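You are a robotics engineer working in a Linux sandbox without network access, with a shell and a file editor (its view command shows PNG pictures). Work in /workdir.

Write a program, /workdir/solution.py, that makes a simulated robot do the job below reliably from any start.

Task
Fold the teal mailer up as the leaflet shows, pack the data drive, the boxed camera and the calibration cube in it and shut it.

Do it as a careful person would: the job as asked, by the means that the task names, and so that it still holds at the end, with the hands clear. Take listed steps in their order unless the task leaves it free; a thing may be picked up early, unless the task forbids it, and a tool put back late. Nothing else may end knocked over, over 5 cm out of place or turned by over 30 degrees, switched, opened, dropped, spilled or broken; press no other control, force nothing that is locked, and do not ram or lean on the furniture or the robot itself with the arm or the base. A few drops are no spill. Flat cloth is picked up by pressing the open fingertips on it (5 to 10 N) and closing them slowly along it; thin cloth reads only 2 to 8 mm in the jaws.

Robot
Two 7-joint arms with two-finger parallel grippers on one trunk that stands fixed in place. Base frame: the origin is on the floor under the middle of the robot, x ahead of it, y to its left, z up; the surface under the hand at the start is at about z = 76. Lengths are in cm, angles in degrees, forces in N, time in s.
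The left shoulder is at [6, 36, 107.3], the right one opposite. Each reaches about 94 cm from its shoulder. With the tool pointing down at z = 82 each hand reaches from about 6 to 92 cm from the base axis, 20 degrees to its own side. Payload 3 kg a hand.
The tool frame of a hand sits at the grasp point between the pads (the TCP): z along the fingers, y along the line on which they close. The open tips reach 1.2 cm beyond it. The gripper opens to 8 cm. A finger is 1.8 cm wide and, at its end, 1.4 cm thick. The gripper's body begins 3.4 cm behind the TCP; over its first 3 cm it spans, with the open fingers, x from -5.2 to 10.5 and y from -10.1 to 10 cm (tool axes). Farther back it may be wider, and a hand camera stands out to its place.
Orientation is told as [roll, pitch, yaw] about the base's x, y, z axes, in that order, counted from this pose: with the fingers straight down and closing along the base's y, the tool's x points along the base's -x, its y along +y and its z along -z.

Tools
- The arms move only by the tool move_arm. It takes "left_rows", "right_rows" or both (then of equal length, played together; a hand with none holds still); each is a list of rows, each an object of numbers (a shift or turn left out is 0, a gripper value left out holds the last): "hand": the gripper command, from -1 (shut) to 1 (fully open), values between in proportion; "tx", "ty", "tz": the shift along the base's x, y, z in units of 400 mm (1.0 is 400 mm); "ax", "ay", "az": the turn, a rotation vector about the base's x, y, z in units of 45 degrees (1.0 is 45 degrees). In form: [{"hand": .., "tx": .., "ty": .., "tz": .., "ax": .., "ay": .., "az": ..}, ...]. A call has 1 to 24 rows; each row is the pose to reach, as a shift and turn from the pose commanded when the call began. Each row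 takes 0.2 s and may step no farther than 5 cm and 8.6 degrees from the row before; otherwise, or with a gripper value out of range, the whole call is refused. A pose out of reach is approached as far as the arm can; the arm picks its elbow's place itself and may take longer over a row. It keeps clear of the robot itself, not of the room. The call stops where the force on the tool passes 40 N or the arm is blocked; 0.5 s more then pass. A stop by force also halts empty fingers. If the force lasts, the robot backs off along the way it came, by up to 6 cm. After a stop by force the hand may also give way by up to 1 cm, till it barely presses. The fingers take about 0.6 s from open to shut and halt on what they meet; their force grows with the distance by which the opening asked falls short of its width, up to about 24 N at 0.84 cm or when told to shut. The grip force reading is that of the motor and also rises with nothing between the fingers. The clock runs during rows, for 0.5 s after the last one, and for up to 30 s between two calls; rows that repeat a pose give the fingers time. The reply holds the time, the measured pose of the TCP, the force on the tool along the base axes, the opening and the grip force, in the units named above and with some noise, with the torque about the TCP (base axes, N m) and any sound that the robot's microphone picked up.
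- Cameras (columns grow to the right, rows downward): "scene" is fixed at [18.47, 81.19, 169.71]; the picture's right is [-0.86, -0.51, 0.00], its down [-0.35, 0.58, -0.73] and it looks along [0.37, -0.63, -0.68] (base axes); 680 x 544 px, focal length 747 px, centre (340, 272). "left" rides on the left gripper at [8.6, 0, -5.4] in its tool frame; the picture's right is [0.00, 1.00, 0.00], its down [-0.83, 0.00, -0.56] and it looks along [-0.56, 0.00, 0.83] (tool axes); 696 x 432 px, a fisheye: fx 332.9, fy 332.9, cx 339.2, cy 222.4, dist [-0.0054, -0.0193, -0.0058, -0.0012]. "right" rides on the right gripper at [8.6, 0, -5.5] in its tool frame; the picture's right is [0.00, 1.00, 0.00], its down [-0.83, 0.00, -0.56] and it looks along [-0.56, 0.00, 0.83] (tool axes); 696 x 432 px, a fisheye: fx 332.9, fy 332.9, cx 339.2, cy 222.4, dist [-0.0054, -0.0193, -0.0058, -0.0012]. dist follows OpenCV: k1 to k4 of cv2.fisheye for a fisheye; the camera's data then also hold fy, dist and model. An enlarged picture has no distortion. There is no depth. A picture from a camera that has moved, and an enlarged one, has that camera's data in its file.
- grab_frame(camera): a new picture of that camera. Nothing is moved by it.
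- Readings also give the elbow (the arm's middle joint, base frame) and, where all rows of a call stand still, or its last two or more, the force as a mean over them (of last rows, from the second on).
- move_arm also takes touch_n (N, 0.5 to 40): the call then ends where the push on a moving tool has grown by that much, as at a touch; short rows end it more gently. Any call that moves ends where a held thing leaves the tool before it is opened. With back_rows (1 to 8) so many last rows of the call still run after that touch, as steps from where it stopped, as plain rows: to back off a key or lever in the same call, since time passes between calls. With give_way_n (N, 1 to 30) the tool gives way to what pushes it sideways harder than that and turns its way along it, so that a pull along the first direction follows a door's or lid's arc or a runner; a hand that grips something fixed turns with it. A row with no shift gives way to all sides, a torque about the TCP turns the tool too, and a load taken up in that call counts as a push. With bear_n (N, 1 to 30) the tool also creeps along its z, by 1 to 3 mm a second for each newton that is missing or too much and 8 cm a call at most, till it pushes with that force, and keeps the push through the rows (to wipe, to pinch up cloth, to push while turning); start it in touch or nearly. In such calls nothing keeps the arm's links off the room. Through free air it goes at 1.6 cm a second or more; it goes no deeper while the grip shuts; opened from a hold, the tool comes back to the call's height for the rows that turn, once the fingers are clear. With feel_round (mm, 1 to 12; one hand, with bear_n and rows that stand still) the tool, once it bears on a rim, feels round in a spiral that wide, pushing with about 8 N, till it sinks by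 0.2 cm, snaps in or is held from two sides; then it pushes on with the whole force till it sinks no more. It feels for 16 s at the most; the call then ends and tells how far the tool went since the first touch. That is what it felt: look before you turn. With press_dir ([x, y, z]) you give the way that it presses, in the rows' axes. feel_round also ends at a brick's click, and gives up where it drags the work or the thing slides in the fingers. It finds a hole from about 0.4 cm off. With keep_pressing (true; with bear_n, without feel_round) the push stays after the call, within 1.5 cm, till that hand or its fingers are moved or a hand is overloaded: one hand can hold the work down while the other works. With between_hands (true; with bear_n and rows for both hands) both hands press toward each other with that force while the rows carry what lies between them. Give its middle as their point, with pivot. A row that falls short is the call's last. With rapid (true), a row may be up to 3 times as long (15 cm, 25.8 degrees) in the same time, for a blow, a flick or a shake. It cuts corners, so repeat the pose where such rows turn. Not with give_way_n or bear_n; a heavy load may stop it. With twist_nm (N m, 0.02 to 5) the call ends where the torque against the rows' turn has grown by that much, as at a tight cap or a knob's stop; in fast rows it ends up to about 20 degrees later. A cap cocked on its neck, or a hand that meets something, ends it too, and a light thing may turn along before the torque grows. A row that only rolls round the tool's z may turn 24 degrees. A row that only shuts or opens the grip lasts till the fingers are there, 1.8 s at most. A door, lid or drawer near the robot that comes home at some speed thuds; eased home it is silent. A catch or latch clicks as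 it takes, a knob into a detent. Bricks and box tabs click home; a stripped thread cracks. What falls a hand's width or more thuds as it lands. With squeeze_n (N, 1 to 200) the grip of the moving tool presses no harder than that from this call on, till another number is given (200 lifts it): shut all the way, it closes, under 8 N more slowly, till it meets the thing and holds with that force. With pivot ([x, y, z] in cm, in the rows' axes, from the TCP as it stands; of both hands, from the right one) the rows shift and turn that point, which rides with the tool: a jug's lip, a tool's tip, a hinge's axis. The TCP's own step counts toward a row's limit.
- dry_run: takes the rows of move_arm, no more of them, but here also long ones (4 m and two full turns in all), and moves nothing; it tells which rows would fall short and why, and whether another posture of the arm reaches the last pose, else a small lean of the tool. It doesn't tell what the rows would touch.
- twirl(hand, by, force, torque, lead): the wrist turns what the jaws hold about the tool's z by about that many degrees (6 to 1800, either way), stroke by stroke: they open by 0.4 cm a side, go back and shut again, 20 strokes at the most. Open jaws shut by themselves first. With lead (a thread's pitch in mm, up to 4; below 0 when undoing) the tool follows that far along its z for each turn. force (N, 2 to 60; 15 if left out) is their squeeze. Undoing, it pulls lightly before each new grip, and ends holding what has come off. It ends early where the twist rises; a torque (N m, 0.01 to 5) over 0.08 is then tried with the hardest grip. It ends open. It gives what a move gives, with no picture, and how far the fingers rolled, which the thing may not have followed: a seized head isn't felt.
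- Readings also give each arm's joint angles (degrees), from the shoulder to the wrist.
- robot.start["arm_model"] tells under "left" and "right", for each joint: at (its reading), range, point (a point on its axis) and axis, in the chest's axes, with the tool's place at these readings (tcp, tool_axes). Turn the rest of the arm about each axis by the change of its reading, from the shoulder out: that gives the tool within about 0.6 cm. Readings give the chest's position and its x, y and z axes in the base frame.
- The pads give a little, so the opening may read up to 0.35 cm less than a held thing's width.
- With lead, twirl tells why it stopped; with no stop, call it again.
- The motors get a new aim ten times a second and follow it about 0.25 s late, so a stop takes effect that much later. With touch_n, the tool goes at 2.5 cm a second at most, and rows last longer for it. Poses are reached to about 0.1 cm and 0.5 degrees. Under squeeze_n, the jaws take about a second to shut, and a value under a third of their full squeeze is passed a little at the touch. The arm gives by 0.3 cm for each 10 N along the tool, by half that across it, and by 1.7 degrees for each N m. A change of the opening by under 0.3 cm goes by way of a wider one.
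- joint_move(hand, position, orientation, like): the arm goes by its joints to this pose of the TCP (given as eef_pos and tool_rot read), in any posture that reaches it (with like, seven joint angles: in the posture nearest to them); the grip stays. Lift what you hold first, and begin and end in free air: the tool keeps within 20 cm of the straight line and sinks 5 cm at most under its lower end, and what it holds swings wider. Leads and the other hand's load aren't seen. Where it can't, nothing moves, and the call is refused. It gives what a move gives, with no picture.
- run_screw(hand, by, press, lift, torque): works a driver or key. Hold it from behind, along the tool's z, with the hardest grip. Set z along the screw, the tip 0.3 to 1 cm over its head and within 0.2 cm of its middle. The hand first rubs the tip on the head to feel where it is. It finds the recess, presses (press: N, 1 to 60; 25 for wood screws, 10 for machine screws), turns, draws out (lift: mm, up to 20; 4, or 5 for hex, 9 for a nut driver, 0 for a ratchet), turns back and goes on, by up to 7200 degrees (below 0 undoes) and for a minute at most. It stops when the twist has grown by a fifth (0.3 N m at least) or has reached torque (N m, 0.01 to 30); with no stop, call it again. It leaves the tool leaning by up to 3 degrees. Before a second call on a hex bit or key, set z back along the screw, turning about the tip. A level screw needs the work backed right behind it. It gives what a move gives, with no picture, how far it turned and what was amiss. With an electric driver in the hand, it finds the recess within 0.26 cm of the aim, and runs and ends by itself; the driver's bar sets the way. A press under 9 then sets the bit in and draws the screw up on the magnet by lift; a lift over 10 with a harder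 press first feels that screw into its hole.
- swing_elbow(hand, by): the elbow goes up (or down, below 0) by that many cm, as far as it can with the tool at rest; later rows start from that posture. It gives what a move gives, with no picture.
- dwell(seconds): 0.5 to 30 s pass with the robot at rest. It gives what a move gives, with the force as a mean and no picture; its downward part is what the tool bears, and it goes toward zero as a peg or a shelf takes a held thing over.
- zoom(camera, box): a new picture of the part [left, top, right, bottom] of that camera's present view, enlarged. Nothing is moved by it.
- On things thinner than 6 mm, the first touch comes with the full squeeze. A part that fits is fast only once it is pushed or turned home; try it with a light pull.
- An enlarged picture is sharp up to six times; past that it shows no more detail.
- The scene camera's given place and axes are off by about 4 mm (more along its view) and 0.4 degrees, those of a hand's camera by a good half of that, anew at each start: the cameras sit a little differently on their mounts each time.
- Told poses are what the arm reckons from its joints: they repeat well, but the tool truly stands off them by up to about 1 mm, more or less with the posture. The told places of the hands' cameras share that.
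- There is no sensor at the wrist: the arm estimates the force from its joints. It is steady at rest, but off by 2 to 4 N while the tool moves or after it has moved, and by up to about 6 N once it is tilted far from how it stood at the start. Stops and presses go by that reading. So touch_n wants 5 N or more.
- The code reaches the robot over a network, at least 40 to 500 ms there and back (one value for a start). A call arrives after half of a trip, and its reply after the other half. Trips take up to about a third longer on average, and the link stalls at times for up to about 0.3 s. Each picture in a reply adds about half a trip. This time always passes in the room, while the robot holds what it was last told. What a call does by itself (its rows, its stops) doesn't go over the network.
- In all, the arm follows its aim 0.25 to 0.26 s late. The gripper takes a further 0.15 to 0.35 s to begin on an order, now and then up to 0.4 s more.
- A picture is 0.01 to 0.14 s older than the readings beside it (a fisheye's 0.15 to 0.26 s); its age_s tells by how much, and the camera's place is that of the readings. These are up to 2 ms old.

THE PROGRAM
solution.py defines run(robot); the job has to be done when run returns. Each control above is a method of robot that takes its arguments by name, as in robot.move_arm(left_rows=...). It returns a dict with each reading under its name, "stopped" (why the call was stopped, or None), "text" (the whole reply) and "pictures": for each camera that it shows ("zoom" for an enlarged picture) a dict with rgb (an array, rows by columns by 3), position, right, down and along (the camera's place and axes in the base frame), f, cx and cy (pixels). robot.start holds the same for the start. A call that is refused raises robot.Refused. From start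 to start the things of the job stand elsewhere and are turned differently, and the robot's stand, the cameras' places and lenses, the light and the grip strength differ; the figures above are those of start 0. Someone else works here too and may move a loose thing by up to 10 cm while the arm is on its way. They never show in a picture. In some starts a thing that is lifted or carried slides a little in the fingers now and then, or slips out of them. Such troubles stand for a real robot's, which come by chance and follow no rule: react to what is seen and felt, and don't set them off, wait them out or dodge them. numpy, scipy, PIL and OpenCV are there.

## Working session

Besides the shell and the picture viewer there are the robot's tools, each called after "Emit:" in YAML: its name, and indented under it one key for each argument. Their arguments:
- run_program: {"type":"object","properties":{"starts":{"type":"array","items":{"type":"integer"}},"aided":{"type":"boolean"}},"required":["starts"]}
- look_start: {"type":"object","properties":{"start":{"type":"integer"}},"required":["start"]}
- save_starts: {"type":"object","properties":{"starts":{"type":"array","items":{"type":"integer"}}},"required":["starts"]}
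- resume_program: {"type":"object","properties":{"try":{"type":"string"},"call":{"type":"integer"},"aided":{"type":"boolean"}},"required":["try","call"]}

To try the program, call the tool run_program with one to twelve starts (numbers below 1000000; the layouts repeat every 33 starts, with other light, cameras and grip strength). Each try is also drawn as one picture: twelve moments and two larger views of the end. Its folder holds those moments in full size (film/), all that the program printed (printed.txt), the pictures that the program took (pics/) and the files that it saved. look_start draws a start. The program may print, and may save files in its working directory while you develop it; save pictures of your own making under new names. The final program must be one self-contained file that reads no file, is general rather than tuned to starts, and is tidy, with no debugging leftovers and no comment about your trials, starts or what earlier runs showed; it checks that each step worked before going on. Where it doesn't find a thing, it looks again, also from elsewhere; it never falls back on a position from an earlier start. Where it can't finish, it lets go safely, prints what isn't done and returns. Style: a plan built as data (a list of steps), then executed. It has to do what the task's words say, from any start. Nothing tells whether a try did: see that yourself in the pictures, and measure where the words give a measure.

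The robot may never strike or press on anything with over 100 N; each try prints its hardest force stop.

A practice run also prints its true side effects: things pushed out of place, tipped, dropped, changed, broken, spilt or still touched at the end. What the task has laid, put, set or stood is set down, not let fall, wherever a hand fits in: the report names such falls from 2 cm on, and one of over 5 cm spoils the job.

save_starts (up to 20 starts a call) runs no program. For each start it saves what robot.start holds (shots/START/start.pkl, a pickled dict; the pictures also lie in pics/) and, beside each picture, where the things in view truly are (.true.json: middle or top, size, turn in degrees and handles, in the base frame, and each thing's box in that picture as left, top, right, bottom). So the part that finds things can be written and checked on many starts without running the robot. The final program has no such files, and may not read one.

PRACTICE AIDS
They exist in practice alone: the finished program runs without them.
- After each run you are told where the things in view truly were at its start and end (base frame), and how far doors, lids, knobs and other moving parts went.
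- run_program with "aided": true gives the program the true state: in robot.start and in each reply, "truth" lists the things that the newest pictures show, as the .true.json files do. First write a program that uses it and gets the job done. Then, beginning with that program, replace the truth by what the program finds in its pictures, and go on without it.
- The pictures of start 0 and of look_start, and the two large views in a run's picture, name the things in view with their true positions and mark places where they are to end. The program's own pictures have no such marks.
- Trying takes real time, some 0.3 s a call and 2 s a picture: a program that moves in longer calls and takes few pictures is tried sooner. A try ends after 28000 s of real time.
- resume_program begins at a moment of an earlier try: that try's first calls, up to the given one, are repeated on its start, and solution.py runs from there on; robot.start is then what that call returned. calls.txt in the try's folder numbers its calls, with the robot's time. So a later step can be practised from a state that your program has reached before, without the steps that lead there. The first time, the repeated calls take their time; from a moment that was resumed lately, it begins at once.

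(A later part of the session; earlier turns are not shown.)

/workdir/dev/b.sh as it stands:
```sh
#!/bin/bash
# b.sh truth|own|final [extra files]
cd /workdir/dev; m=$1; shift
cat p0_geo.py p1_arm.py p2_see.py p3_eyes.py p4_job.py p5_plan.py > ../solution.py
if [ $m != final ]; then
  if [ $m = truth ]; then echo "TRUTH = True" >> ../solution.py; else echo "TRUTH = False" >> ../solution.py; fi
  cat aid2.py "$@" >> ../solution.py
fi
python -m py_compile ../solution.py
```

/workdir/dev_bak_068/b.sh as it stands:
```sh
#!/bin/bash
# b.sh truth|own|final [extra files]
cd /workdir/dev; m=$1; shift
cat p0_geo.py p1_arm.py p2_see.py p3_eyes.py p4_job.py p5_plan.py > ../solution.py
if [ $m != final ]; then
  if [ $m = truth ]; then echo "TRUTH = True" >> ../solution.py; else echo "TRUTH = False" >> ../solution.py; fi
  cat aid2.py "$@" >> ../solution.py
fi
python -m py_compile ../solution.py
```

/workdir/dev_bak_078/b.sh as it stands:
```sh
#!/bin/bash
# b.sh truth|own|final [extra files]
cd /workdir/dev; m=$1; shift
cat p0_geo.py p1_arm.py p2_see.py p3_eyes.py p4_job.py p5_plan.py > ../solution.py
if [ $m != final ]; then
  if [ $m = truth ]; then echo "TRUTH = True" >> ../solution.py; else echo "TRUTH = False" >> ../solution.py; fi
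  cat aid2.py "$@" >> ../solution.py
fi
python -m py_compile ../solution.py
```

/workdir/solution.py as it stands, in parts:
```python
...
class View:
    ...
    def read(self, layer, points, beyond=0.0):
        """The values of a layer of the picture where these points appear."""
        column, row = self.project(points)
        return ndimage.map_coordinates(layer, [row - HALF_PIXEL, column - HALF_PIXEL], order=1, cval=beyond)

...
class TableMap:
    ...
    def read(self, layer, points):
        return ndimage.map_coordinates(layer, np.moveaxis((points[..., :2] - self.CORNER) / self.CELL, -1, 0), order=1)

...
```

Emit:
run_program:
  starts: [311,306,307]
  aided: true

```text
start 311: the program ran to its end; ended at 451 s after 199 calls; force stops 0; side effects: none; picture: runs/091_start311/film.png
truly, at the start (base frame, cm): teal mailer middle [59.0, 15.1, 76.1], turned -128.0 degrees; data drive middle [58.0, -21.4, 77.3], turned -141.0 degrees; teal mailer inside top [59.3, 14.9, 76.3], turned -128.0 degrees; boxed camera middle [63.1, -26.9, 77.7], turned -134.0 degrees; calibration cube middle [53.2, -16.3, 77.8], turned -125.0 degrees; teal mailer front wall middle [52.3, 20.4, 76.1], turned to 0.0 degrees (shut 90.0, open 0.0); post tray middle [58.0, -21.4, 76.6], turned -137.0 degrees; teal mailer right front ear middle [45.3, 11.3, 76.1], turned to -0.0 degrees (shut 90.0, open 0.0); teal mailer left front ear middle [59.5, 29.3, 76.1], turned to -0.0 degrees (shut 90.0, open 0.0); teal mailer right outer wall middle [51.4, 5.5, 76.1], turned to -0.0 degrees (shut 90.0, open 0.0); teal mailer left outer wall middle [66.6, 24.7, 76.1], turned to -0.0 degrees (shut 90.0, open 0.0); teal mailer back wall middle [65.7, 9.8, 76.1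], turned to -0.0 degrees (shut 90.0, open 0.0); teal mailer right wall top middle [49.4, 3.0, 76.1], turned to 0.0 degrees (shut 90.0, open 0.0); teal mailer left wall top middle [68.6, 27.2, 76.1], turned to 0.0 degrees (shut 90.0, open 0.0); toy eggplant middle [77.2, -29.7, 77.6], turned -81.0 degrees; teal mailer right back ear middle [58.5, 0.9, 76.1], turned to 0.0 degrees (shut 90.0, open 0.0)
truly, at the end (base frame, cm): teal mailer middle [53.9, 15.2, 76.1], turned -91.0 degrees; data drive middle [58.0, -21.4, 77.3], turned -141.0 degrees; teal mailer inside top [54.3, 15.2, 76.3], turned -91.0 degrees; boxed camera middle [63.1, -26.9, 77.7], turned -134.0 degrees; calibration cube middle [53.2, -16.3, 77.8], turned -125.0 degrees; teal mailer tuck flap middle [60.7, 15.0, 95.4], turned to 0.8 degrees (shut 90.0, open 0.0); teal mailer left lid wing middle [60.4, 25.4, 87.5], turned to 0.5 degrees (shut 90.0, open 0.0); teal mailer right lid wing middle [60.0, 4.7, 87.5], turned to -0.0 degrees (shut 90.0, open 0.0); teal mailer lid middle [60.2, 15.0, 87.4], turned to 0.7 degrees (shut 90.0, open 0.0); teal mailer left wall top middle [54.1, 24.2, 82.0], turned to 88.8 degrees (shut 90.0, open 0.0); teal mailer right wall top middle [53.7, 6.1, 82.0], turned to 87.9 degrees (shut 90.0, open 0.0); teal mailer left back ear middle [57.4, 24.1, 79.1], turned to 89.5 degrees (shut 90.0, open 0.0); teal mailer right back ear middle [57.1, 6.1, 79.1], turned to 89.5 degrees (shut 90.0, open 0.0); teal mailer left outer wall middle [54.1, 24.5, 79.1], turned to 89.5 degrees (shut 90.0, open 0.0); teal mailer left inner wall middle [54.1, 23.8, 79.1], turned to 90.5 degrees (shut 90.0, open 0.0); teal mailer right inner wall middle [53.7, 6.5, 79.1], turned to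 91.4 degrees (shut 90.0, open 0.0)
truly, parts that move: teal mailer front wall turns from 90 (shut) to 0 (open) degrees: 0 at the start, 0 to 143.8 on the way, 88.1 at the end; teal mailer right front ear turns from 90 (shut) to 0 (open) degrees: -0 at the start, -16.2 to 161.8 on the way, 89.5 at the end; teal mailer left front ear turns from 90 (shut) to 0 (open) degrees: -0 at the start, -16.2 to 160.4 on the way, 89.5 at the end; teal mailer right outer wall turns from 90 (shut) to 0 (open) degrees: -0 at the start, -0.6 to 90.5 on the way, 89.5 at the end; teal mailer left outer wall turns from 90 (shut) to 0 (open) degrees: -0 at the start, -0 to 90.6 on the way, 89.5 at the end; teal mailer back wall turns from 90 (shut) to 0 (open) degrees: -0 at the start, -0 to 148.2 on the way, 85.9 at the end; teal mailer right wall top turns from 90 (shut) to 0 (open) degrees: 0 at the start, -0.4 to 88.9 on the way, 87.9 at the end; teal mailer left wall top turns from 90 (shut) to 0 (open) degrees: 0 at the start, -0.4 to 89.6 on the way, 88.8 at the end
pack the data drive: end of test
Not done: pack the data drive; pack the boxed camera; pack the calibration cube; fold the left wing in; fold the right wing in; bend the tuck; shut the lid with the tuck inside

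start 306: the program ran to its end; ended at 544 s after 231 calls; force stops 0; side effects: none; picture: runs/091_start306/film.png
truly, at the start (base frame, cm): teal mailer middle [63.6, 14.8, 76.1], turned -85.0 degrees; data drive middle [71.8, -26.9, 77.3], turned -18.0 degrees; teal mailer inside top [64.0, 14.8, 76.3], turned -85.0 degrees; boxed camera middle [73.6, -19.6, 77.7], turned -11.0 degrees; calibration cube middle [70.1, -33.7, 77.8], turned -2.0 degrees; teal mailer front wall middle [55.1, 14.1, 76.1], turned to -0.0 degrees (shut 90.0, open 0.0); teal mailer left front ear middle [54.2, 25.6, 76.1], turned to -0.0 degrees (shut 90.0, open 0.0); teal mailer left outer wall middle [62.6, 27.0, 76.1], turned to -0.0 degrees (shut 90.0, open 0.0); post tray middle [71.8, -26.9, 76.6], turned -14.0 degrees; teal mailer right front ear middle [56.1, 2.7, 76.1], turned to -0.0 degrees (shut 90.0, open 0.0); teal mailer left wall top middle [62.3, 30.2, 76.1], turned to 0.0 degrees (shut 90.0, open 0.0); teal mailer left inner wall middle [62.0, 33.4, 76.1], turned to 0.0 degrees (shut 90.0, open 0.0); teal mailer right outer wall middle [64.6, 2.6, 76.1], turned to -0.0 degrees (shut 90.0, open 0.0); teal mailer back wall middle [72.1, 15.5, 76.1], turned to -0.0 degrees (shut 90.0, open 0.0); teal mailer left back ear middle [71.0, 26.9, 76.1], turned to 0.0 degrees (shut 90.0, open 0.0); teal mailer right wall top middle [64.8, -0.6, 76.1], turned to 0.0 degrees (shut 90.0, open 0.0)
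truly, at the end (base frame, cm): teal mailer middle [60.0, 9.0, 76.1], turned -90.0 degrees; data drive middle [71.8, -26.9, 77.3], turned -18.0 degrees; teal mailer inside top [60.4, 9.0, 76.3], turned -90.0 degrees; boxed camera middle [73.6, -19.6, 77.7], turned -11.0 degrees; calibration cube middle [70.1, -33.7, 77.8], turned -2.0 degrees; teal mailer tuck flap middle [66.5, 9.1, 95.4], turned to 0.8 degrees (shut 90.0, open 0.0); teal mailer left lid wing middle [66.3, 19.4, 87.5], turned to 0.4 degrees (shut 90.0, open 0.0); teal mailer right lid wing middle [66.3, -1.3, 87.5], turned to 0.0 degrees (shut 90.0, open 0.0); teal mailer lid middle [66.3, 9.1, 87.4], turned to 2.8 degrees (shut 90.0, open 0.0); teal mailer left wall top middle [60.0, 18.1, 82.0], turned to 87.0 degrees (shut 90.0, open 0.0); teal mailer right wall top middle [60.0, 0.0, 82.0], turned to 87.7 degrees (shut 90.0, open 0.0); teal mailer left back ear middle [63.4, 18.1, 79.1], turned to 89.5 degrees (shut 90.0, open 0.0); teal mailer right back ear middle [63.4, 0.0, 79.1], turned to 89.5 degrees (shut 90.0, open 0.0); teal mailer left inner wall middle [60.0, 17.7, 79.1], turned to 92.2 degrees (shut 90.0, open 0.0); teal mailer left outer wall middle [60.0, 18.4, 79.1], turned to 89.5 degrees (shut 90.0, open 0.0); teal mailer right inner wall middle [60.0, 0.4, 79.1], turned to 91.6 degrees (shut 90.0, open 0.0)
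truly, parts that move: teal mailer front wall turns from 90 (shut) to 0 (open) degrees: -0 at the start, -0.2 to 143.7 on the way, 89 at the end; teal mailer left front ear turns from 90 (shut) to 0 (open) degrees: -0 at the start, -16 to 159.3 on the way, 89.5 at the end; teal mailer left outer wall turns from 90 (shut) to 0 (open) degrees: -0 at the start, -0.1 to 90.6 on the way, 89.5 at the end; teal mailer right front ear turns from 90 (shut) to 0 (open) degrees: -0 at the start, -16 to 161.1 on the way, 89.5 at the end; teal mailer left wall top turns from 90 (shut) to 0 (open) degrees: 0 at the start, -0.3 to 88.5 on the way, 87 at the end; teal mailer left inner wall turns from 90 (shut) to 0 (open) degrees: 0 at the start, 0 to 109.5 on the way, 92.2 at the end; teal mailer right outer wall turns from 90 (shut) to 0 (open) degrees: -0 at the start, -0 to 90.5 on the way, 89.5 at the end; teal mailer back wall turns from 90 (shut) to 0 (open) degrees: -0 at the start, -0 to 146.7 on the way, 85.6 at the end
pack the data drive: end of test
Not done: pack the data drive; pack the boxed camera; pack the calibration cube; fold the left wing in; fold the right wing in; bend the tuck; shut the lid with the tuck inside

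start 307: the program ran to its end; ended at 565 s after 238 calls; force stops 0; side effects: none; picture: runs/091_start307/film.png
truly, at the start (base frame, cm): teal mailer middle [57.0, 9.9, 76.1], turned -97.0 degrees; data drive middle [63.7, -25.3, 77.3], turned -160.0 degrees; teal mailer inside top [57.4, 9.8, 76.3], turned -97.0 degrees; boxed camera middle [66.7, -32.2, 77.7], turned -153.0 degrees; calibration cube middle [60.8, -18.9, 77.8], turned -144.0 degrees; teal mailer left outer wall middle [58.5, 22.0, 76.1], turned to -0.0 degrees (shut 90.0, open 0.0); teal mailer left front ear middle [50.1, 22.3, 76.1], turned to -0.0 degrees (shut 90.0, open 0.0); teal mailer left wall top middle [59.0, 25.3, 76.1], turned to 0.0 degrees (shut 90.0, open 0.0); teal mailer left inner wall middle [59.4, 28.4, 76.1], turned to 0.0 degrees (shut 90.0, open 0.0); teal mailer front wall middle [48.5, 11.0, 76.1], turned to 0.0 degrees (shut 90.0, open 0.0); teal mailer left back ear middle [66.8, 20.2, 76.1], turned to 0.0 degrees (shut 90.0, open 0.0); post tray middle [63.7, -25.3, 76.6], turned -156.0 degrees; teal mailer back wall middle [65.5, 8.8, 76.1], turned to -0.0 degrees (shut 90.0, open 0.0); teal mailer left lid wing middle [75.2, 18.0, 76.1], turned to 0.0 degrees (shut 90.0, open 0.0); teal mailer right front ear middle [47.2, -0.4, 76.1], turned to -0.0 degrees (shut 90.0, open 0.0); teal mailer right outer wall middle [55.4, -2.3, 76.1], turned to -0.0 degrees (shut 90.0, open 0.0)
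truly, at the end (base frame, cm): teal mailer middle [53.1, 9.5, 76.1], turned -90.0 degrees; data drive middle [63.7, -25.3, 77.3], turned -160.0 degrees; teal mailer inside top [53.5, 9.5, 76.3], turned -90.0 degrees; boxed camera middle [66.7, -32.2, 77.7], turned -153.0 degrees; calibration cube middle [60.8, -18.9, 77.8], turned -144.0 degrees; teal mailer tuck flap middle [60.2, 9.4, 95.4], turned to 0.8 degrees (shut 90.0, open 0.0); teal mailer right lid wing middle [59.6, -0.9, 87.5], turned to 0.0 degrees (shut 90.0, open 0.0); teal mailer left lid wing middle [59.7, 19.8, 87.5], turned to 0.7 degrees (shut 90.0, open 0.0); teal mailer lid middle [59.7, 9.4, 87.4], turned to 0.4 degrees (shut 90.0, open 0.0); teal mailer right wall top middle [53.1, 0.4, 82.0], turned to 89.0 degrees (shut 90.0, open 0.0); teal mailer left wall top middle [53.1, 18.5, 82.0], turned to 86.8 degrees (shut 90.0, open 0.0); teal mailer right back ear middle [56.5, 0.4, 79.1], turned to 89.4 degrees (shut 90.0, open 0.0); teal mailer left back ear middle [56.5, 18.5, 79.1], turned to 89.4 degrees (shut 90.0, open 0.0); teal mailer right outer wall middle [53.1, 0.1, 79.1], turned to 89.5 degrees (shut 90.0, open 0.0); teal mailer right inner wall middle [53.1, 0.8, 79.1], turned to 90.3 degrees (shut 90.0, open 0.0); teal mailer left inner wall middle [53.1, 18.1, 79.1], turned to 92.5 degrees (shut 90.0, open 0.0)
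truly, parts that move: teal mailer left outer wall turns from 90 (shut) to 0 (open) degrees: -0 at the start, -0 to 90.6 on the way, 89.5 at the end; teal mailer left front ear turns from 90 (shut) to 0 (open) degrees: -0 at the start, -20.6 to 161.3 on the way, 89.5 at the end; teal mailer left wall top turns from 90 (shut) to 0 (open) degrees: 0 at the start, -0.4 to 88.1 on the way, 86.8 at the end; teal mailer left inner wall turns from 90 (shut) to 0 (open) degrees: 0 at the start, 0 to 111.9 on the way, 92.5 at the end; teal mailer front wall turns from 90 (shut) to 0 (open) degrees: 0 at the start, 0 to 145.5 on the way, 88.2 at the end; teal mailer left back ear turns from 90 (shut) to 0 (open) degrees: 0 at the start, -13.1 to 158.8 on the way, 89.4 at the end; teal mailer back wall turns from 90 (shut) to 0 (open) degrees: -0 at the start, -0 to 147.9 on the way, 84.1 at the end; teal mailer left lid wing turns from 90 (shut) to 0 (open) degrees: 0 at the start, 0 to 0.8 on the way, 0.7 at the end
fold the left side wall over and lock it: the side wall is not between the jaws
pack the data drive: end of test
Not done: pack the data drive; pack the boxed camera; pack the calibration cube; fold the left wing in; fold the right wing in; bend the tuck; shut the lid with the tuck inside
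```

```bash
cd /workdir/runs; for r in 091_*; do echo $r; grep -E "latch" $r/log.txt | grep -A4 click | sed -E 's/q6:[0-9]+ //; s/ F=.*Lbe[=?][0-9]+//; s/Rfe\S+ Rbe\S+//; s/\| d.*(heard.*)/\1/' | cut -c1-120; done
```

```text
091_start306
#172 435s latch L[0 8.9 2.9] F[-5 3 20] g0.93 cl4.2 | Lo=90 Lt=80 Li=100  Ro=7 heard: click, click
#173 437s latch L[-0  8.9 2.9] F[-1 2 4] g3.06 cl4.3 | Lo=90 Lt=80 Li=99  Ro=7 | d0.04,-0.02,0.0
#174 440s latch L[0.1 8.8 2.8] F[-7 2 20] g3.06 cl4.2 | Lo=90 Lt=88 Li=92  Ro=7 | d0.07,-0.07,-0.3
#175 441s latch L[0 9 4.1] F[0 1 0] g3.06 cl4.2 | Lo=90 Lt=87 Li=92  Ro=7 | d-0.03,0.00,0.2
#176 442s latch L[0 9 4.1] F[0 1 1] g3.06 cl4.1 | Lo=90 Lt=87 Li=92  Ro=7 | d-0.03,-0.02,0.2
--
#202 497s latch R[-0 -8.9 2.9] F[-5 -5 20] g0.95 cl4.2 | Lo=90 Lt=87 Li=92  Ro=90 Rt=81 Ri=99 heard: click, click
#203 499s latch R[0 -8.9 2.9] F[0 -1 3] g3.06 cl4.3 | Lo=90 Lt=87 Li=92  Ro=90 Rt=81 Ri=98 | d0.11,0.17,0.7
#204 501s latch R[0.1 -8.7 2.8] F[-5 -4 19] g3.06 cl4.2 | Lo=90 Lt=87 Li=92  Ro=90 Rt=89 Ri=92 | d0.11,0.20,0.7
#205 503s latch R[0.1 -8.9 3.7] F[-1 -1 -0] g3.06 cl4.1 | Lo=90 Lt=87 Li=92  Ro=90 Rt=88 Ri=92 | d0.08,0.09,0.4
#206 504s latch R[0.1 -8.9 3.8] F[-1 -1 -1] g3.06 cl4.1 | Lo=90 Lt=87 Li=92  Ro=90 Rt=88 Ri=92 | d0.08,0.13,0.5
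091_start307
#196 485s latch L[-0.1 9  2.8] F[-3 2 20] g0.92 cl4.4 | Lo=90 Lt=82 Li=98  Ro=6 heard: click, click
#197 486s latch L[-0  9  2.9] F[-2 0 -0] g3.04 cl4.4 | Lo=90 Lt=81 Li=98  Ro=6 | d-0.05,-0.10,0.0
#198 489s latch L[-0  8.8 2.8] F[-4 3 19] g3.04 cl4.3 | Lo=90 Lt=88 Li=92  Ro=6 | d-0.05,-0.10,0.0
#199 490s latch L[-0  9  3.9] F[-2 1 -3] g3.04 cl4.2 | Lo=90 Lt=87 Li=92  Ro=6 | d-0.05,-0.05,-0.1
#200 491s latch L[-0  9  3.9] F[-2 0 -2] g3.04 cl4.3 | Lo=90 Lt=87 Li=92  Ro=6 | d-0.05,-0.05,-0.1
--
#225 544s latch R[-0.1 -9  3.3] F[-0 -1 6] g0.96 cl4.3 | Lo=90 Lt=87 Li=92  Ro=90 Rt=80 Ri=100 heard: click, click
#226 546s latch R[-0.1 -8.9 2.9] F[-2 -2 20] g0.96 cl4.4 | Lo=90 Lt=87 Li=92  Ro=90 Rt=82 Ri=98 | d0.01,0.05,0.2
#227 548s latch R[-0.1 -9  3 ] F[2 1 0] g3.04 cl4.4 | Lo=90 Lt=87 Li=92  Ro=90 Rt=82 Ri=97 | d0.01,0.08,0.1
#228 551s latch R[-0.1 -8.8 2.8] F[-4 -4 20] g3.04 cl4.4 | Lo=90 Lt=87 Li=92  Ro=90 Rt=90 Ri=90 | d0.01,0.08,0.1
#229 552s latch R[-0 -8.9 3.9] F[1 0 -2] g3.04 cl4.3 | Lo=90 Lt=87 Li=92  Ro=90 Rt=89 Ri=90 | d0.01,0.01,0.1
091_start311
#156 377s latch L[-0.1 9  3.2] F[1 -2 6] g0.95 cl4.3 | Lo=90 Lt=81 Li=99  Ro=6 heard: click, click
#157 379s latch L[-0  9  2.8] F[-4 1 20] g0.95 cl4.3 | Lo=90 Lt=89 Li=91  Ro=6 | d0.05,-0.07,0.1
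#158 381s latch L[-0  8.9 2.8] F[0 -2 0] g2.96 cl4.4 | Lo=90 Lt=88 Li=91  Ro=6 | d0.05,-0.10,-0.1
#159 384s latch L[-0  8.8 2.8] F[-5 -1 20] g2.96 cl4.3 | Lo=90 Lt=90 Li=91  Ro=6 | d0.05,-0.10,-0.1
#160 385s latch L[0 9 4] F[1 -1 -3] g2.96 cl4.3 | Lo=90 Lt=89 Li=90  Ro=6 | d0.05,-0.10,-0.1
--
#186 433s latch R[-0.1 -9  3.2] F[2 -2 8] g0.95 cl4.3 | Lo=90 Lt=89 Li=90  Ro=90 Rt=80 Ri=100 heard: click, click
#187 435s latch R[-0.1 -8.9 2.8] F[-3 -4 19] g0.95 cl4.3 | Lo=90 Lt=89 Li=90  Ro=90 Rt=81 Ri=99 | d0.04,0.09,0.2
#188 437s latch R[-0.1 -9  2.9] F[1 -1 2] g3.04 cl4.3 | Lo=90 Lt=89 Li=90  Ro=90 Rt=81 Ri=98 | d0.08,-0.02,-0.0
#189 440s latch R[-0 -8.8 2.8] F[-5 -1 19] g3.04 cl4.3 | Lo=90 Lt=89 Li=90  Ro=90 Rt=89 Ri=92 | d0.14,0.03,0.3
#190 441s latch R[-0 -9  3.9] F[1 0 1] g3.04 cl4.2 | Lo=90 Lt=89 Li=90  Ro=90 Rt=88 Ri=91 | d0.08,-0.02,-0.0
```

```bash
cd /workdir/runs; grep -A44 "===== fold the left side wall" 091_start307/log.txt | sed -E 's/Lfe\S+ Lbe\S+//; s/Rfe\S+ Rbe\S+//' | cut -c1-170 | grep -v let_go; grep -E "^(16[0-9]|17[0-9]) " 091_start307/calls.txt | tr '\n' ';'
```

```text
===== fold the left side wall over and lock it
#133 356s unhold R[-0.1 -18.3  2.7] F[2 1 -2] g7.99 q6:63 | F=82 B=88   | d0.02,0.01,-0.0
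#134 358s unhold R[-0.1 -18.3  8.7] F[0 1 -2] g7.99 q6:67 | F=82 B=88   | d0.02,0.01,-0.0
#135 360s unhold R[-2 -27.2 23.2] F[1 2 -3] g7.99 q6:78 | F=82 B?88   | d0.04,-0.01,-0.1
#136 363s unhold R[ 3.1 -11.5 37.9] F[2 -0 -1] g7.99 q6:89 | F=82 B=88   | d0.04,0.04,-0.0
#139 368s side_wall joint R[ 3.1 -11.5 37.8] F[1 1 -1] g7.99 q6:79 | F=82 B=88   | d0.05,-0.01,-0.1
#140 371s side_wall L[-2 27.2 23.2] F[-1 -1 -0] g7.99 q6:82 R[-6.6 -6.7 13.7] F[2 -0 0] g3.99 q6:43 | F=82 B=88   | d0.05,-0.02,-0.1
#141 372s side_wall R[-6.7 -6.6 13.7] F[2 -0 -1] g3.99 q6:43 | F=82 B=88   | d0.05,-0.02,-0.1
#143 375s side_wall R[-5.9 -6.5 4.5] F[1 0 -1] g3.99 q6:44 | F=82 B=88   | d0.05,-0.02,-0.1
#144 376s side_wall R[-5.9 -6.6 4.5] F[1 0 -1] g0.26 q6:44 | F=89 B=85   | d-0.14,-0.05,-0.2
#145 380s side_wall L[0 28.4 15.2] F[-1 -0 1] g5.18 q6:60 | F=89 B=84   | d-0.12,-0.05,-0.1
#146 382s side_wall R[-5.9 -8.3 5.3] F[1 1 -1] g0.26 q6:25 | F=89 B=82   Ro=6 | d-0.09,-0.89,0.1 tilt8
#147 383s side_wall L[0.1 23.7 9.3] F[-1 -0 -0] g5.18 q6:47 | F=89 B=82   Ro=6 | d-0.09,-0.99,0.1 tilt8
#148 388s side_wall L[0.1 20.2 9 ] F[-1 0 -0] g5.18 q6:47 R[-5.8 -6.6 4.8] F[2 -2 6] g0.26 q6:44 | F=88 B?82   | d0.05,0.18,-0.2
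#149 390s side_wall L[0 13.5 11.5] F[-2 0 -1] g5.18 q6:57 cl8.5 | F=88 B?82   | d-0.02,0.20,-0.4
#150 394s side_wall L[-0.1 7.4 7.3] F[-1 0 1] g5.18 q6:55 cl3.1 | F=88 B=82   | d-0.05,0.21,-0.1
#151 399s side_wall L[-0.1 9  4 ] F[-0 -2 -2] g0.96 q6:53 cl4.3 | F=88 B=82   | d-0.04,0.21,-0.3
#152 400s latch L[-0.1 8.9 4 ] F[-0 -1 -2] g0.96 q6:53 cl4.3 | F=88 B=82   | d-0.04,0.21,-0.3
#153 402s latch L[-0.2 9  4 ] F[-1 -0 -1] g0.23 q6:53 cl4.4 | F=88 B=81   | d-0.04,0.21,-0.3
>> fold the left side wall over and lock it: the side wall is not between the jaws
#160 415s look L[3 11.5 37.8] F[-1 -1 -1] g7.99 q6:94 R[ 3 -11.5 37.6] F[-0 2 -2] g7.99 q6:81 | F=87 B=81   | d-0.06,0.22,-0.1
#163 422s side_wall L[-1.9 27.2 23.2] F[-1 -1 -1] g7.99 q6:86 R[-6.6 -6.6 13.4] F[2 -1 -1] g3.99 q6:47 | F=87 B=81   | d0.04,0.01,0.1
#164 424s side_wall R[-6.6 -6.6 13.4] F[1 -1 -1] g3.99 q6:47 | F=87 B=81   | d0.04,0.01,0.1
#166 426s side_wall R[-5.8 -6.6 4.2] F[0 0 0] g3.99 q6:47 | F=87 B=81   | d0.04,0.01,0.1
#167 428s side_wall R[-5.8 -6.6 4.2] F[0 0 0] g0.26 q6:47 | F=89 B=81   | d-0.06,0.01,0.1
#168 431s side_wall L[0.1 28.3 15.2] F[-2 -1 -0] g5.21 q6:67 | F=88 B=81   | d-0.06,0.01,0.1
#169 433s side_wall R[-5.8 -8.3 4.9] F[1 3 -1] g0.26 q6:28 | F=88 B=80   Ro=19 | d-0.09,-0.70,0.3 tilt20
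#170 435s side_wall L[0.1 23.7 9.2] F[-0 0 -0] g5.21 q6:55 | F=88 B=80   Ro=19 | d-0.09,-0.70,0.3 tilt20
#171 440s side_wall L[0.2 20.3 9 ] F[-0 2 -1] g5.18 q6:56 R[-5.7 -6.7 4.2] F[2 -2 -1] g0.26 q6:47 | F=88 B?80  Lo=45 Lt=10 Li=9  Ro=7 | d-0.05,-0.04,-0.1
#172 442s side_wall L[0.1 13.6 11.5] F[-2 2 1] g5.18 q6:66 cl8.6 | F=88 B?80  Lo=85 Lt=6 Li=5  Ro=7 | d-0.05,-0.04,-0.1
#173 446s side_wall L[-0  7.3 7.4] F[0 2 3] g5.18 q6:64 cl3.3 | F=89 B=81  Lo=91 Lt=73 Li=18  Ro=7 | d-0.02,-0.05,-0.3
#174 451s side_wall L[-0.1 9  3.6] F[-2 -0 1] g1.19 q6:61 cl4.4 | F=88 B=84  Lo=90 Lt=72 Li=108  Ro=6 | d-0.05,-0.05,-0.1 STOP stopped in row 23 (left hand): the held thi
#175 453s side_wall L[-0 9 4] F[-1 0 -1] g0.99 q6:61 cl4.2 | F=88 B=84  Lo=90 Lt=69 Li=109  Ro=6 | d-0.05,-0.05,-0.1
#176 454s latch L[-0 9 4] F[-1 0 -1] g0.99 q6:61 cl4.3 | F=88 B=84  Lo=90 Lt=69 Li=109  Ro=6 | d-0.05,-0.05,-0.1
#177 455s latch L[-0 9 4] F[-1 1 -1] g0.89 q6:61 cl4.2 | F=88 B=84  Lo=90 Lt=70 Li=110  Ro=6 | d-0.05,-0.05,-0.1
#178 456s latch L[-0 9 4] F[-1 1 -1] g0.89 q6:61 cl4.3 | F=88 B=84  Lo=90 Lt=70 Li=110  Ro=6 | d-0.05,-0.05,-0.1
#179 458s latch L[-0.1 9  3.9] F[-5 6 25] g0.89 q6:60 cl4.2 | F=88 B=84  Lo=90 Lt=70 Li=110  Ro=6 | d-0.05,-0.05,-0.1
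#180 460s latch L[-0.1 9  3.9] F[-5 6 22] g0.89 q6:60 cl4.2 | F=88 B=84  Lo=90 Lt=70 Li=110  Ro=6 | d-0.05,-0.10,0.0
#181 462s latch L[-0.1 8.9 4 ] F[-1 -0 0] g3.00 q6:60 cl4.2 | F=88 B=84  Lo=88 Lt=67 Li=94  Ro=6 | d-0.05,-0.05,-0.1
160 414.9 s move_arm;161 415.1 s grab_frame;162 415.6 s grab_frame;163 422.4 s move_arm;164 423.5 s move_arm;165 423.8 s grab_frame;166 426.0 s move_arm;167 427.6 s move_arm;168 431.0 s move_arm;169 432.8 s move_arm;170 435.4 s move_arm;171 439.8 s move_arm;172 441.9 s move_arm;173 445.8 s move_arm;174 451.2 s move_arm;175 452.7 s move_arm;176 453.7 s move_arm;177 454.9 s move_arm;178 455.8 s move_arm;179 457.8 s move_arm;
```

```bash
cd /workdir/dev; ./b.sh final; cp ../solution.py final_092.py; diff final_090.py final_092.py; wc -l ../solution.py; python -c "import ast;ast.parse(open('/workdir/solution.py').read())"; grep -n "open(\|truth\|pickle\|imwrite" ../solution.py | head
```

```text
1464a1465,1466
>             if self.clicked(side):      # the gripper's body then presses the wall's top flat
>                 arms.play({side: [arms.aim[side]] * 10}, bear_n=20)
1863 ../solution.py
```

```bash
cd /workdir/dev; cat chk.py; ls ../runs | tail -5
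```

```text
import sys,glob,json,numpy as np,cv2
from PIL import Image, ImageDraw
# for each try: the last paired look before the wings (packed) and the last paired look (shut), cropped round the teal
tiles=[]
for run in sorted(sum([glob.glob('/workdir/runs/'+a+'*') for a in sys.argv[1:]],[])):
    P=sorted(glob.glob(run+'/pics/*.png')); num=lambda p:int(p.split('/')[-1].split('_')[0])
    pairs=[(a,b) for a,b in zip(P,P[1:]) if 'left' in a and 'right' in b and num(b)<=num(a)+2 and json.load(open(a[:-4]+'.json'))['position'][2]>112 and json.load(open(b[:-4]+'.json'))['position'][2]>112]
    row=[]
    for p in (pairs[-4][1],pairs[-1][1]):
        im=np.array(Image.open(p).convert('RGB')).astype(int); m=((im[...,1]-im[...,0]>15)&(im[...,2]-im[...,0]>8)&(im[...,1]>=im[...,2]-4)).astype(np.uint8)
        m=cv2.morphologyEx(m,cv2.MORPH_CLOSE,np.ones((9,9))); n,l,s,c=cv2.connectedComponentsWithStats(m); k=1+s[1:,4].argmax(); x,y=s[k,0]+s[k,2]//2,s[k,1]+s[k,3]//2
        t=Image.open(p).convert('RGB').crop((x-110,y-125,x+110,y+125)).point(lambda v:int(255*(v/255)**.7)); row.append(t)
    T=Image.new('RGB',(220,500)); T.paste(row[0],(0,0)); T.paste(row[1],(0,250)); ImageDraw.Draw(T).text((3,3),run.split('start')[-1],fill='yellow'); tiles.append(T)
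c=min(6,(len(tiles)+1)//2 if len(tiles)>6 else 6); S=Image.new('RGB',(220*c,500*((len(tiles)+c-1)//c)))
for i,t in enumerate(tiles): S.paste(t,(220*(i%c),500*(i//c)))
S.save('/tmp/m.png')
090_start310
090_start311
091_start306
091_start307
091_start311
```

Emit:
run_program:
  starts: [312,313,314,315,316,317,318,319,320,321,322,323]

```text
start 312: the program ran to its end; ended at 747 s after 355 calls; force stops 0; side effects: none; picture: runs/092_start312/film.png
truly, at the start (base frame, cm): teal mailer middle [48.9, 12.0, 76.1], turned -89.0 degrees; data drive middle [53.2, -29.2, 77.3], turned 45.0 degrees; teal mailer inside top [49.3, 12.0, 76.3], turned -89.0 degrees; boxed camera middle [47.6, -24.2, 77.7], turned 52.0 degrees; calibration cube middle [58.4, -33.8, 77.8], turned 61.0 degrees; post tray middle [53.2, -29.2, 76.6], turned 49.0 degrees; teal mailer right front ear middle [40.8, 0.4, 76.1], turned to -0.0 degrees (shut 90.0, open 0.0); teal mailer front wall middle [40.4, 11.8, 76.1], turned to 0.0 degrees (shut 90.0, open 0.0); teal mailer right outer wall middle [49.2, -0.2, 76.1], turned to -0.0 degrees (shut 90.0, open 0.0); teal mailer right wall top middle [49.3, -3.4, 76.1], turned to 0.0 degrees (shut 90.0, open 0.0); teal mailer right inner wall middle [49.3, -6.6, 76.1], turned to 0.0 degrees (shut 90.0, open 0.0); teal mailer left front ear middle [40.3, 23.3, 76.1], turned to -0.0 degrees (shut 90.0, open 0.0); teal mailer right back ear middle [57.6, 0.7, 76.1], turned to 0.0 degrees (shut 90.0, open 0.0); toy eggplant middle [72.2, -34.7, 77.6], turned -81.0 degrees; teal mailer back wall middle [57.5, 12.2, 76.1], turned to -0.0 degrees (shut 90.0, open 0.0); teal mailer left outer wall middle [48.7, 24.3, 76.1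], turned to -0.0 degrees (shut 90.0, open 0.0)
truly, at the end (base frame, cm): teal mailer right wall top middle [49.7, -2.1, 82.0], turned to 88.5 degrees (shut 90.0, open 0.0); teal mailer left wall top middle [49.7, 15.9, 82.0], turned to 88.3 degrees (shut 90.0, open 0.0); teal mailer lid middle [49.7, 6.9, 81.8], turned to 90.5 degrees (shut 90.0, open 0.0); teal mailer right lid wing middle [49.7, -1.3, 79.6], turned to 91.2 degrees (shut 90.0, open 0.0); teal mailer left lid wing middle [49.7, 15.1, 79.6], turned to 90.6 degrees (shut 90.0, open 0.0); teal mailer right inner wall middle [49.7, -1.8, 79.1], turned to 90.8 degrees (shut 90.0, open 0.0); teal mailer right outer wall middle [49.7, -2.5, 79.1], turned to 89.5 degrees (shut 90.0, open 0.0); teal mailer left outer wall middle [49.7, 16.2, 79.1], turned to 89.5 degrees (shut 90.0, open 0.0); teal mailer left inner wall middle [49.7, 15.5, 79.1], turned to 91.0 degrees (shut 90.0, open 0.0); teal mailer back wall middle [55.3, 6.9, 79.1], turned to 91.3 degrees (shut 90.0, open 0.0); teal mailer front wall middle [44.0, 6.9, 79.0], turned to 88.2 degrees (shut 90.0, open 0.0)
truly, parts that move: teal mailer right front ear turns from 90 (shut) to 0 (open) degrees: -0 at the start, -22 to 159.6 on the way, 89.5 at the end; teal mailer front wall turns from 90 (shut) to 0 (open) degrees: 0 at the start, 0 to 146 on the way, 88.2 at the end; teal mailer right outer wall turns from 90 (shut) to 0 (open) degrees: -0 at the start, -0 to 90.5 on the way, 89.5 at the end; teal mailer right wall top turns from 90 (shut) to 0 (open) degrees: 0 at the start, -0.4 to 89.5 on the way, 88.5 at the end; teal mailer right inner wall turns from 90 (shut) to 0 (open) degrees: 0 at the start, 0 to 109.5 on the way,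 90.8 at the end; teal mailer left front ear turns from 90 (shut) to 0 (open) degrees: -0 at the start, -22 to 163.6 on the way, 89.7 at the end; teal mailer right back ear turns from 90 (shut) to 0 (open) degrees: 0 at the start, -27.8 to 152.8 on the way, 89.5 at the end; teal mailer back wall turns from 90 (shut) to 0 (open) degrees: -0 at the start, -0 to 148 on the way, 91.3 at the end
The mailer is folded, packed and shut.

start 313: the program ran to its end; ended at 728 s after 351 calls; force stops 0; side effects: none; picture: runs/092_start313/film.png
truly, at the start (base frame, cm): teal mailer middle [59.6, 7.4, 76.1], turned -98.0 degrees; data drive middle [61.7, -27.6, 77.3], turned 85.0 degrees; teal mailer inside top [60.0, 7.4, 76.3], turned -98.0 degrees; boxed camera middle [54.2, -27.4, 77.7], turned 92.0 degrees; calibration cube middle [68.7, -27.8, 77.8], turned 101.0 degrees; teal mailer left outer wall middle [61.2, 19.6, 76.1], turned to -0.0 degrees (shut 90.0, open 0.0); teal mailer left wall top middle [61.6, 22.8, 76.1], turned to 0.0 degrees (shut 90.0, open 0.0); teal mailer left front ear middle [52.8, 19.9, 76.1], turned to -0.0 degrees (shut 90.0, open 0.0); teal mailer left inner wall middle [62.1, 25.9, 76.1], turned to 0.0 degrees (shut 90.0, open 0.0); teal mailer left back ear middle [69.4, 17.7, 76.1], turned to 0.0 degrees (shut 90.0, open 0.0); teal mailer front wall middle [51.1, 8.6, 76.1], turned to 0.0 degrees (shut 90.0, open 0.0); teal mailer back wall middle [68.1, 6.3, 76.1], turned to -0.0 degrees (shut 90.0, open 0.0); teal mailer left lid wing middle [77.8, 15.4, 76.1], turned to 0.0 degrees (shut 90.0, open 0.0); post tray middle [61.7, -27.6, 76.6], turned 89.0 degrees; teal mailer lid middle [76.4, 5.2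, 76.1], turned to -0.0 degrees (shut 90.0, open 0.0); teal mailer right front ear middle [49.7, -2.8, 76.1], turned to -0.0 degrees (shut 90.0, open 0.0)
truly, at the end (base frame, cm): teal mailer right wall top middle [53.8, -0.2, 82.0], turned to 88.0 degrees (shut 90.0, open 0.0); teal mailer left wall top middle [54.3, 17.8, 82.0], turned to 88.2 degrees (shut 90.0, open 0.0); teal mailer lid middle [54.1, 8.8, 81.8], turned to 90.0 degrees (shut 90.0, open 0.0); teal mailer right lid wing middle [53.8, 0.6, 79.7], turned to 91.0 degrees (shut 90.0, open 0.0); teal mailer left lid wing middle [54.3, 17.0, 79.7], turned to 90.8 degrees (shut 90.0, open 0.0); teal mailer right inner wall middle [53.8, 0.2, 79.1], turned to 91.2 degrees (shut 90.0, open 0.0); teal mailer right outer wall middle [53.8, -0.6, 79.1], turned to 89.5 degrees (shut 90.0, open 0.0); teal mailer left outer wall middle [54.3, 18.1, 79.1], turned to 89.5 degrees (shut 90.0, open 0.0); teal mailer left inner wall middle [54.3, 17.4, 79.1], turned to 91.1 degrees (shut 90.0, open 0.0); teal mailer back wall middle [59.6, 8.6, 79.1], turned to 91.3 degrees (shut 90.0, open 0.0); teal mailer tuck flap middle [48.7, 8.9, 79.1], turned to 89.5 degrees (shut 90.0, open 0.0); teal mailer front wall middle [48.3, 8.9, 79.0], turned to 88.3 degrees (shut 90.0, open 0.0)
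truly, parts that move: teal mailer left outer wall turns from 90 (shut) to 0 (open) degrees: -0 at the start, -0 to 90.5 on the way, 89.5 at the end; teal mailer left wall top turns from 90 (shut) to 0 (open) degrees: 0 at the start, -0.4 to 89.3 on the way, 88.2 at the end; teal mailer left front ear turns from 90 (shut) to 0 (open) degrees: -0 at the start, -18.1 to 159.5 on the way, 89.9 at the end; teal mailer left inner wall turns from 90 (shut) to 0 (open) degrees: 0 at the start, 0 to 108.3 on the way, 91.1 at the end; teal mailer left back ear turns from 90 (shut) to 0 (open) degrees: 0 at the start, -13.2 to 160.3 on the way, 90.1 at the end; teal mailer front wall turns from 90 (shut) to 0 (open) degrees: 0 at the start, 0 to 144.6 on the way, 88.3 at the end; teal mailer back wall turns from 90 (shut) to 0 (open) degrees: -0 at the start, -0 to 148.1 on the way, 91.3 at the end; teal mailer left lid wing turns from 90 (shut) to 0 (open) degrees: 0 at the start, 0 to 158.2 on the way, 90.8 at the end
The mailer is folded, packed and shut.

start 314: the program ran to its end; ended at 814 s after 363 calls; force stops 0; side effects: none; picture: runs/092_start314/film.png
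truly, at the start (base frame, cm): teal mailer middle [59.3, 4.9, 76.1], turned -72.0 degrees; data drive middle [61.2, -29.9, 77.3], turned 106.0 degrees; teal mailer inside top [59.7, 5.0, 76.3], turned -72.0 degrees; boxed camera middle [54.2, -32.6, 77.7], turned 113.0 degrees; calibration cube middle [67.8, -27.5, 77.8], turned 122.0 degrees; post tray middle [61.2, -29.9, 76.6], turned 110.0 degrees; teal mailer left front ear middle [47.7, 13.2, 76.1], turned to -0.0 degrees (shut 90.0, open 0.0); teal mailer front wall middle [51.2, 2.2, 76.1], turned to 0.0 degrees (shut 90.0, open 0.0); teal mailer left outer wall middle [55.5, 16.5, 76.1], turned to -0.0 degrees (shut 90.0, open 0.0); teal mailer left wall top middle [54.5, 19.6, 76.1], turned to 0.0 degrees (shut 90.0, open 0.0); teal mailer right inner wall middle [65.1, -12.9, 76.1], turned to 0.0 degrees (shut 90.0, open 0.0); toy eggplant middle [82.2, -39.7, 77.6], turned -81.0 degrees; teal mailer left inner wall middle [53.5, 22.6, 76.1], turned to 0.0 degrees (shut 90.0, open 0.0); teal mailer right front ear middle [54.9, -8.7, 76.1], turned to -0.0 degrees (shut 90.0, open 0.0); teal mailer right wall top middle [64.1, -9.8, 76.1], turned to 0.0 degrees (shut 90.0, open 0.0); teal mailer right outer wall middle [63.1, -6.8, 76.1], turned to -0.0 degrees (shut 90.0, open 0.0)
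truly, at the end (base frame, cm): teal mailer right wall top middle [53.4, -0.3, 82.0], turned to 88.6 degrees (shut 90.0, open 0.0); teal mailer left wall top middle [53.5, 17.7, 82.0], turned to 87.8 degrees (shut 90.0, open 0.0); teal mailer lid middle [53.5, 8.7, 81.8], turned to 90.7 degrees (shut 90.0, open 0.0); teal mailer right lid wing middle [53.4, 0.5, 79.6], turned to 91.2 degrees (shut 90.0, open 0.0); teal mailer left lid wing middle [53.5, 16.9, 79.6], turned to 91.0 degrees (shut 90.0, open 0.0); teal mailer right outer wall middle [53.4, -0.7, 79.1], turned to 89.5 degrees (shut 90.0, open 0.0); teal mailer right inner wall middle [53.4, 0.1, 79.1], turned to 90.7 degrees (shut 90.0, open 0.0); teal mailer left outer wall middle [53.5, 18.1, 79.1], turned to 89.5 degrees (shut 90.0, open 0.0); teal mailer left inner wall middle [53.5, 17.3, 79.1], turned to 91.5 degrees (shut 90.0, open 0.0); teal mailer back wall middle [59.0, 8.7, 79.1], turned to 91.3 degrees (shut 90.0, open 0.0); teal mailer tuck flap middle [48.1, 8.7, 79.0], turned to 88.8 degrees (shut 90.0, open 0.0); teal mailer front wall middle [47.7, 8.7, 79.0], turned to 88.1 degrees (shut 90.0, open 0.0)
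truly, parts that move: teal mailer left front ear turns from 90 (shut) to 0 (open) degrees: -0 at the start, -12.4 to 160.3 on the way, 89.5 at the end; teal mailer front wall turns from 90 (shut) to 0 (open) degrees: 0 at the start, 0 to 142.3 on the way, 88.1 at the end; teal mailer left outer wall turns from 90 (shut) to 0 (open) degrees: -0 at the start, -0 to 90.4 on the way, 89.5 at the end; teal mailer left wall top turns from 90 (shut) to 0 (open) degrees: 0 at the start, -0.4 to 88.9 on the way, 87.8 at the end; teal mailer right inner wall turns from 90 (shut) to 0 (open) degrees: 0 at the start, 0 to 105.8 on the way, 90.7 at the end; teal mailer left inner wall turns from 90 (shut) to 0 (open) degrees: 0 at the start, 0 to 107.6 on the way, 91.5 at the end; teal mailer right front ear turns from 90 (shut) to 0 (open) degrees: -0 at the start, -12.4 to 162.2 on the way, 89.5 at the end; teal mailer right wall top turns from 90 (shut) to 0 (open) degrees: 0 at the start, -0.4 to 89 on the way, 88.6 at the end
The mailer is folded, packed and shut.

start 315: the program ran to its end; ended at 752 s after 354 calls; force stops 0; side effects: none; picture: runs/092_start315/film.png
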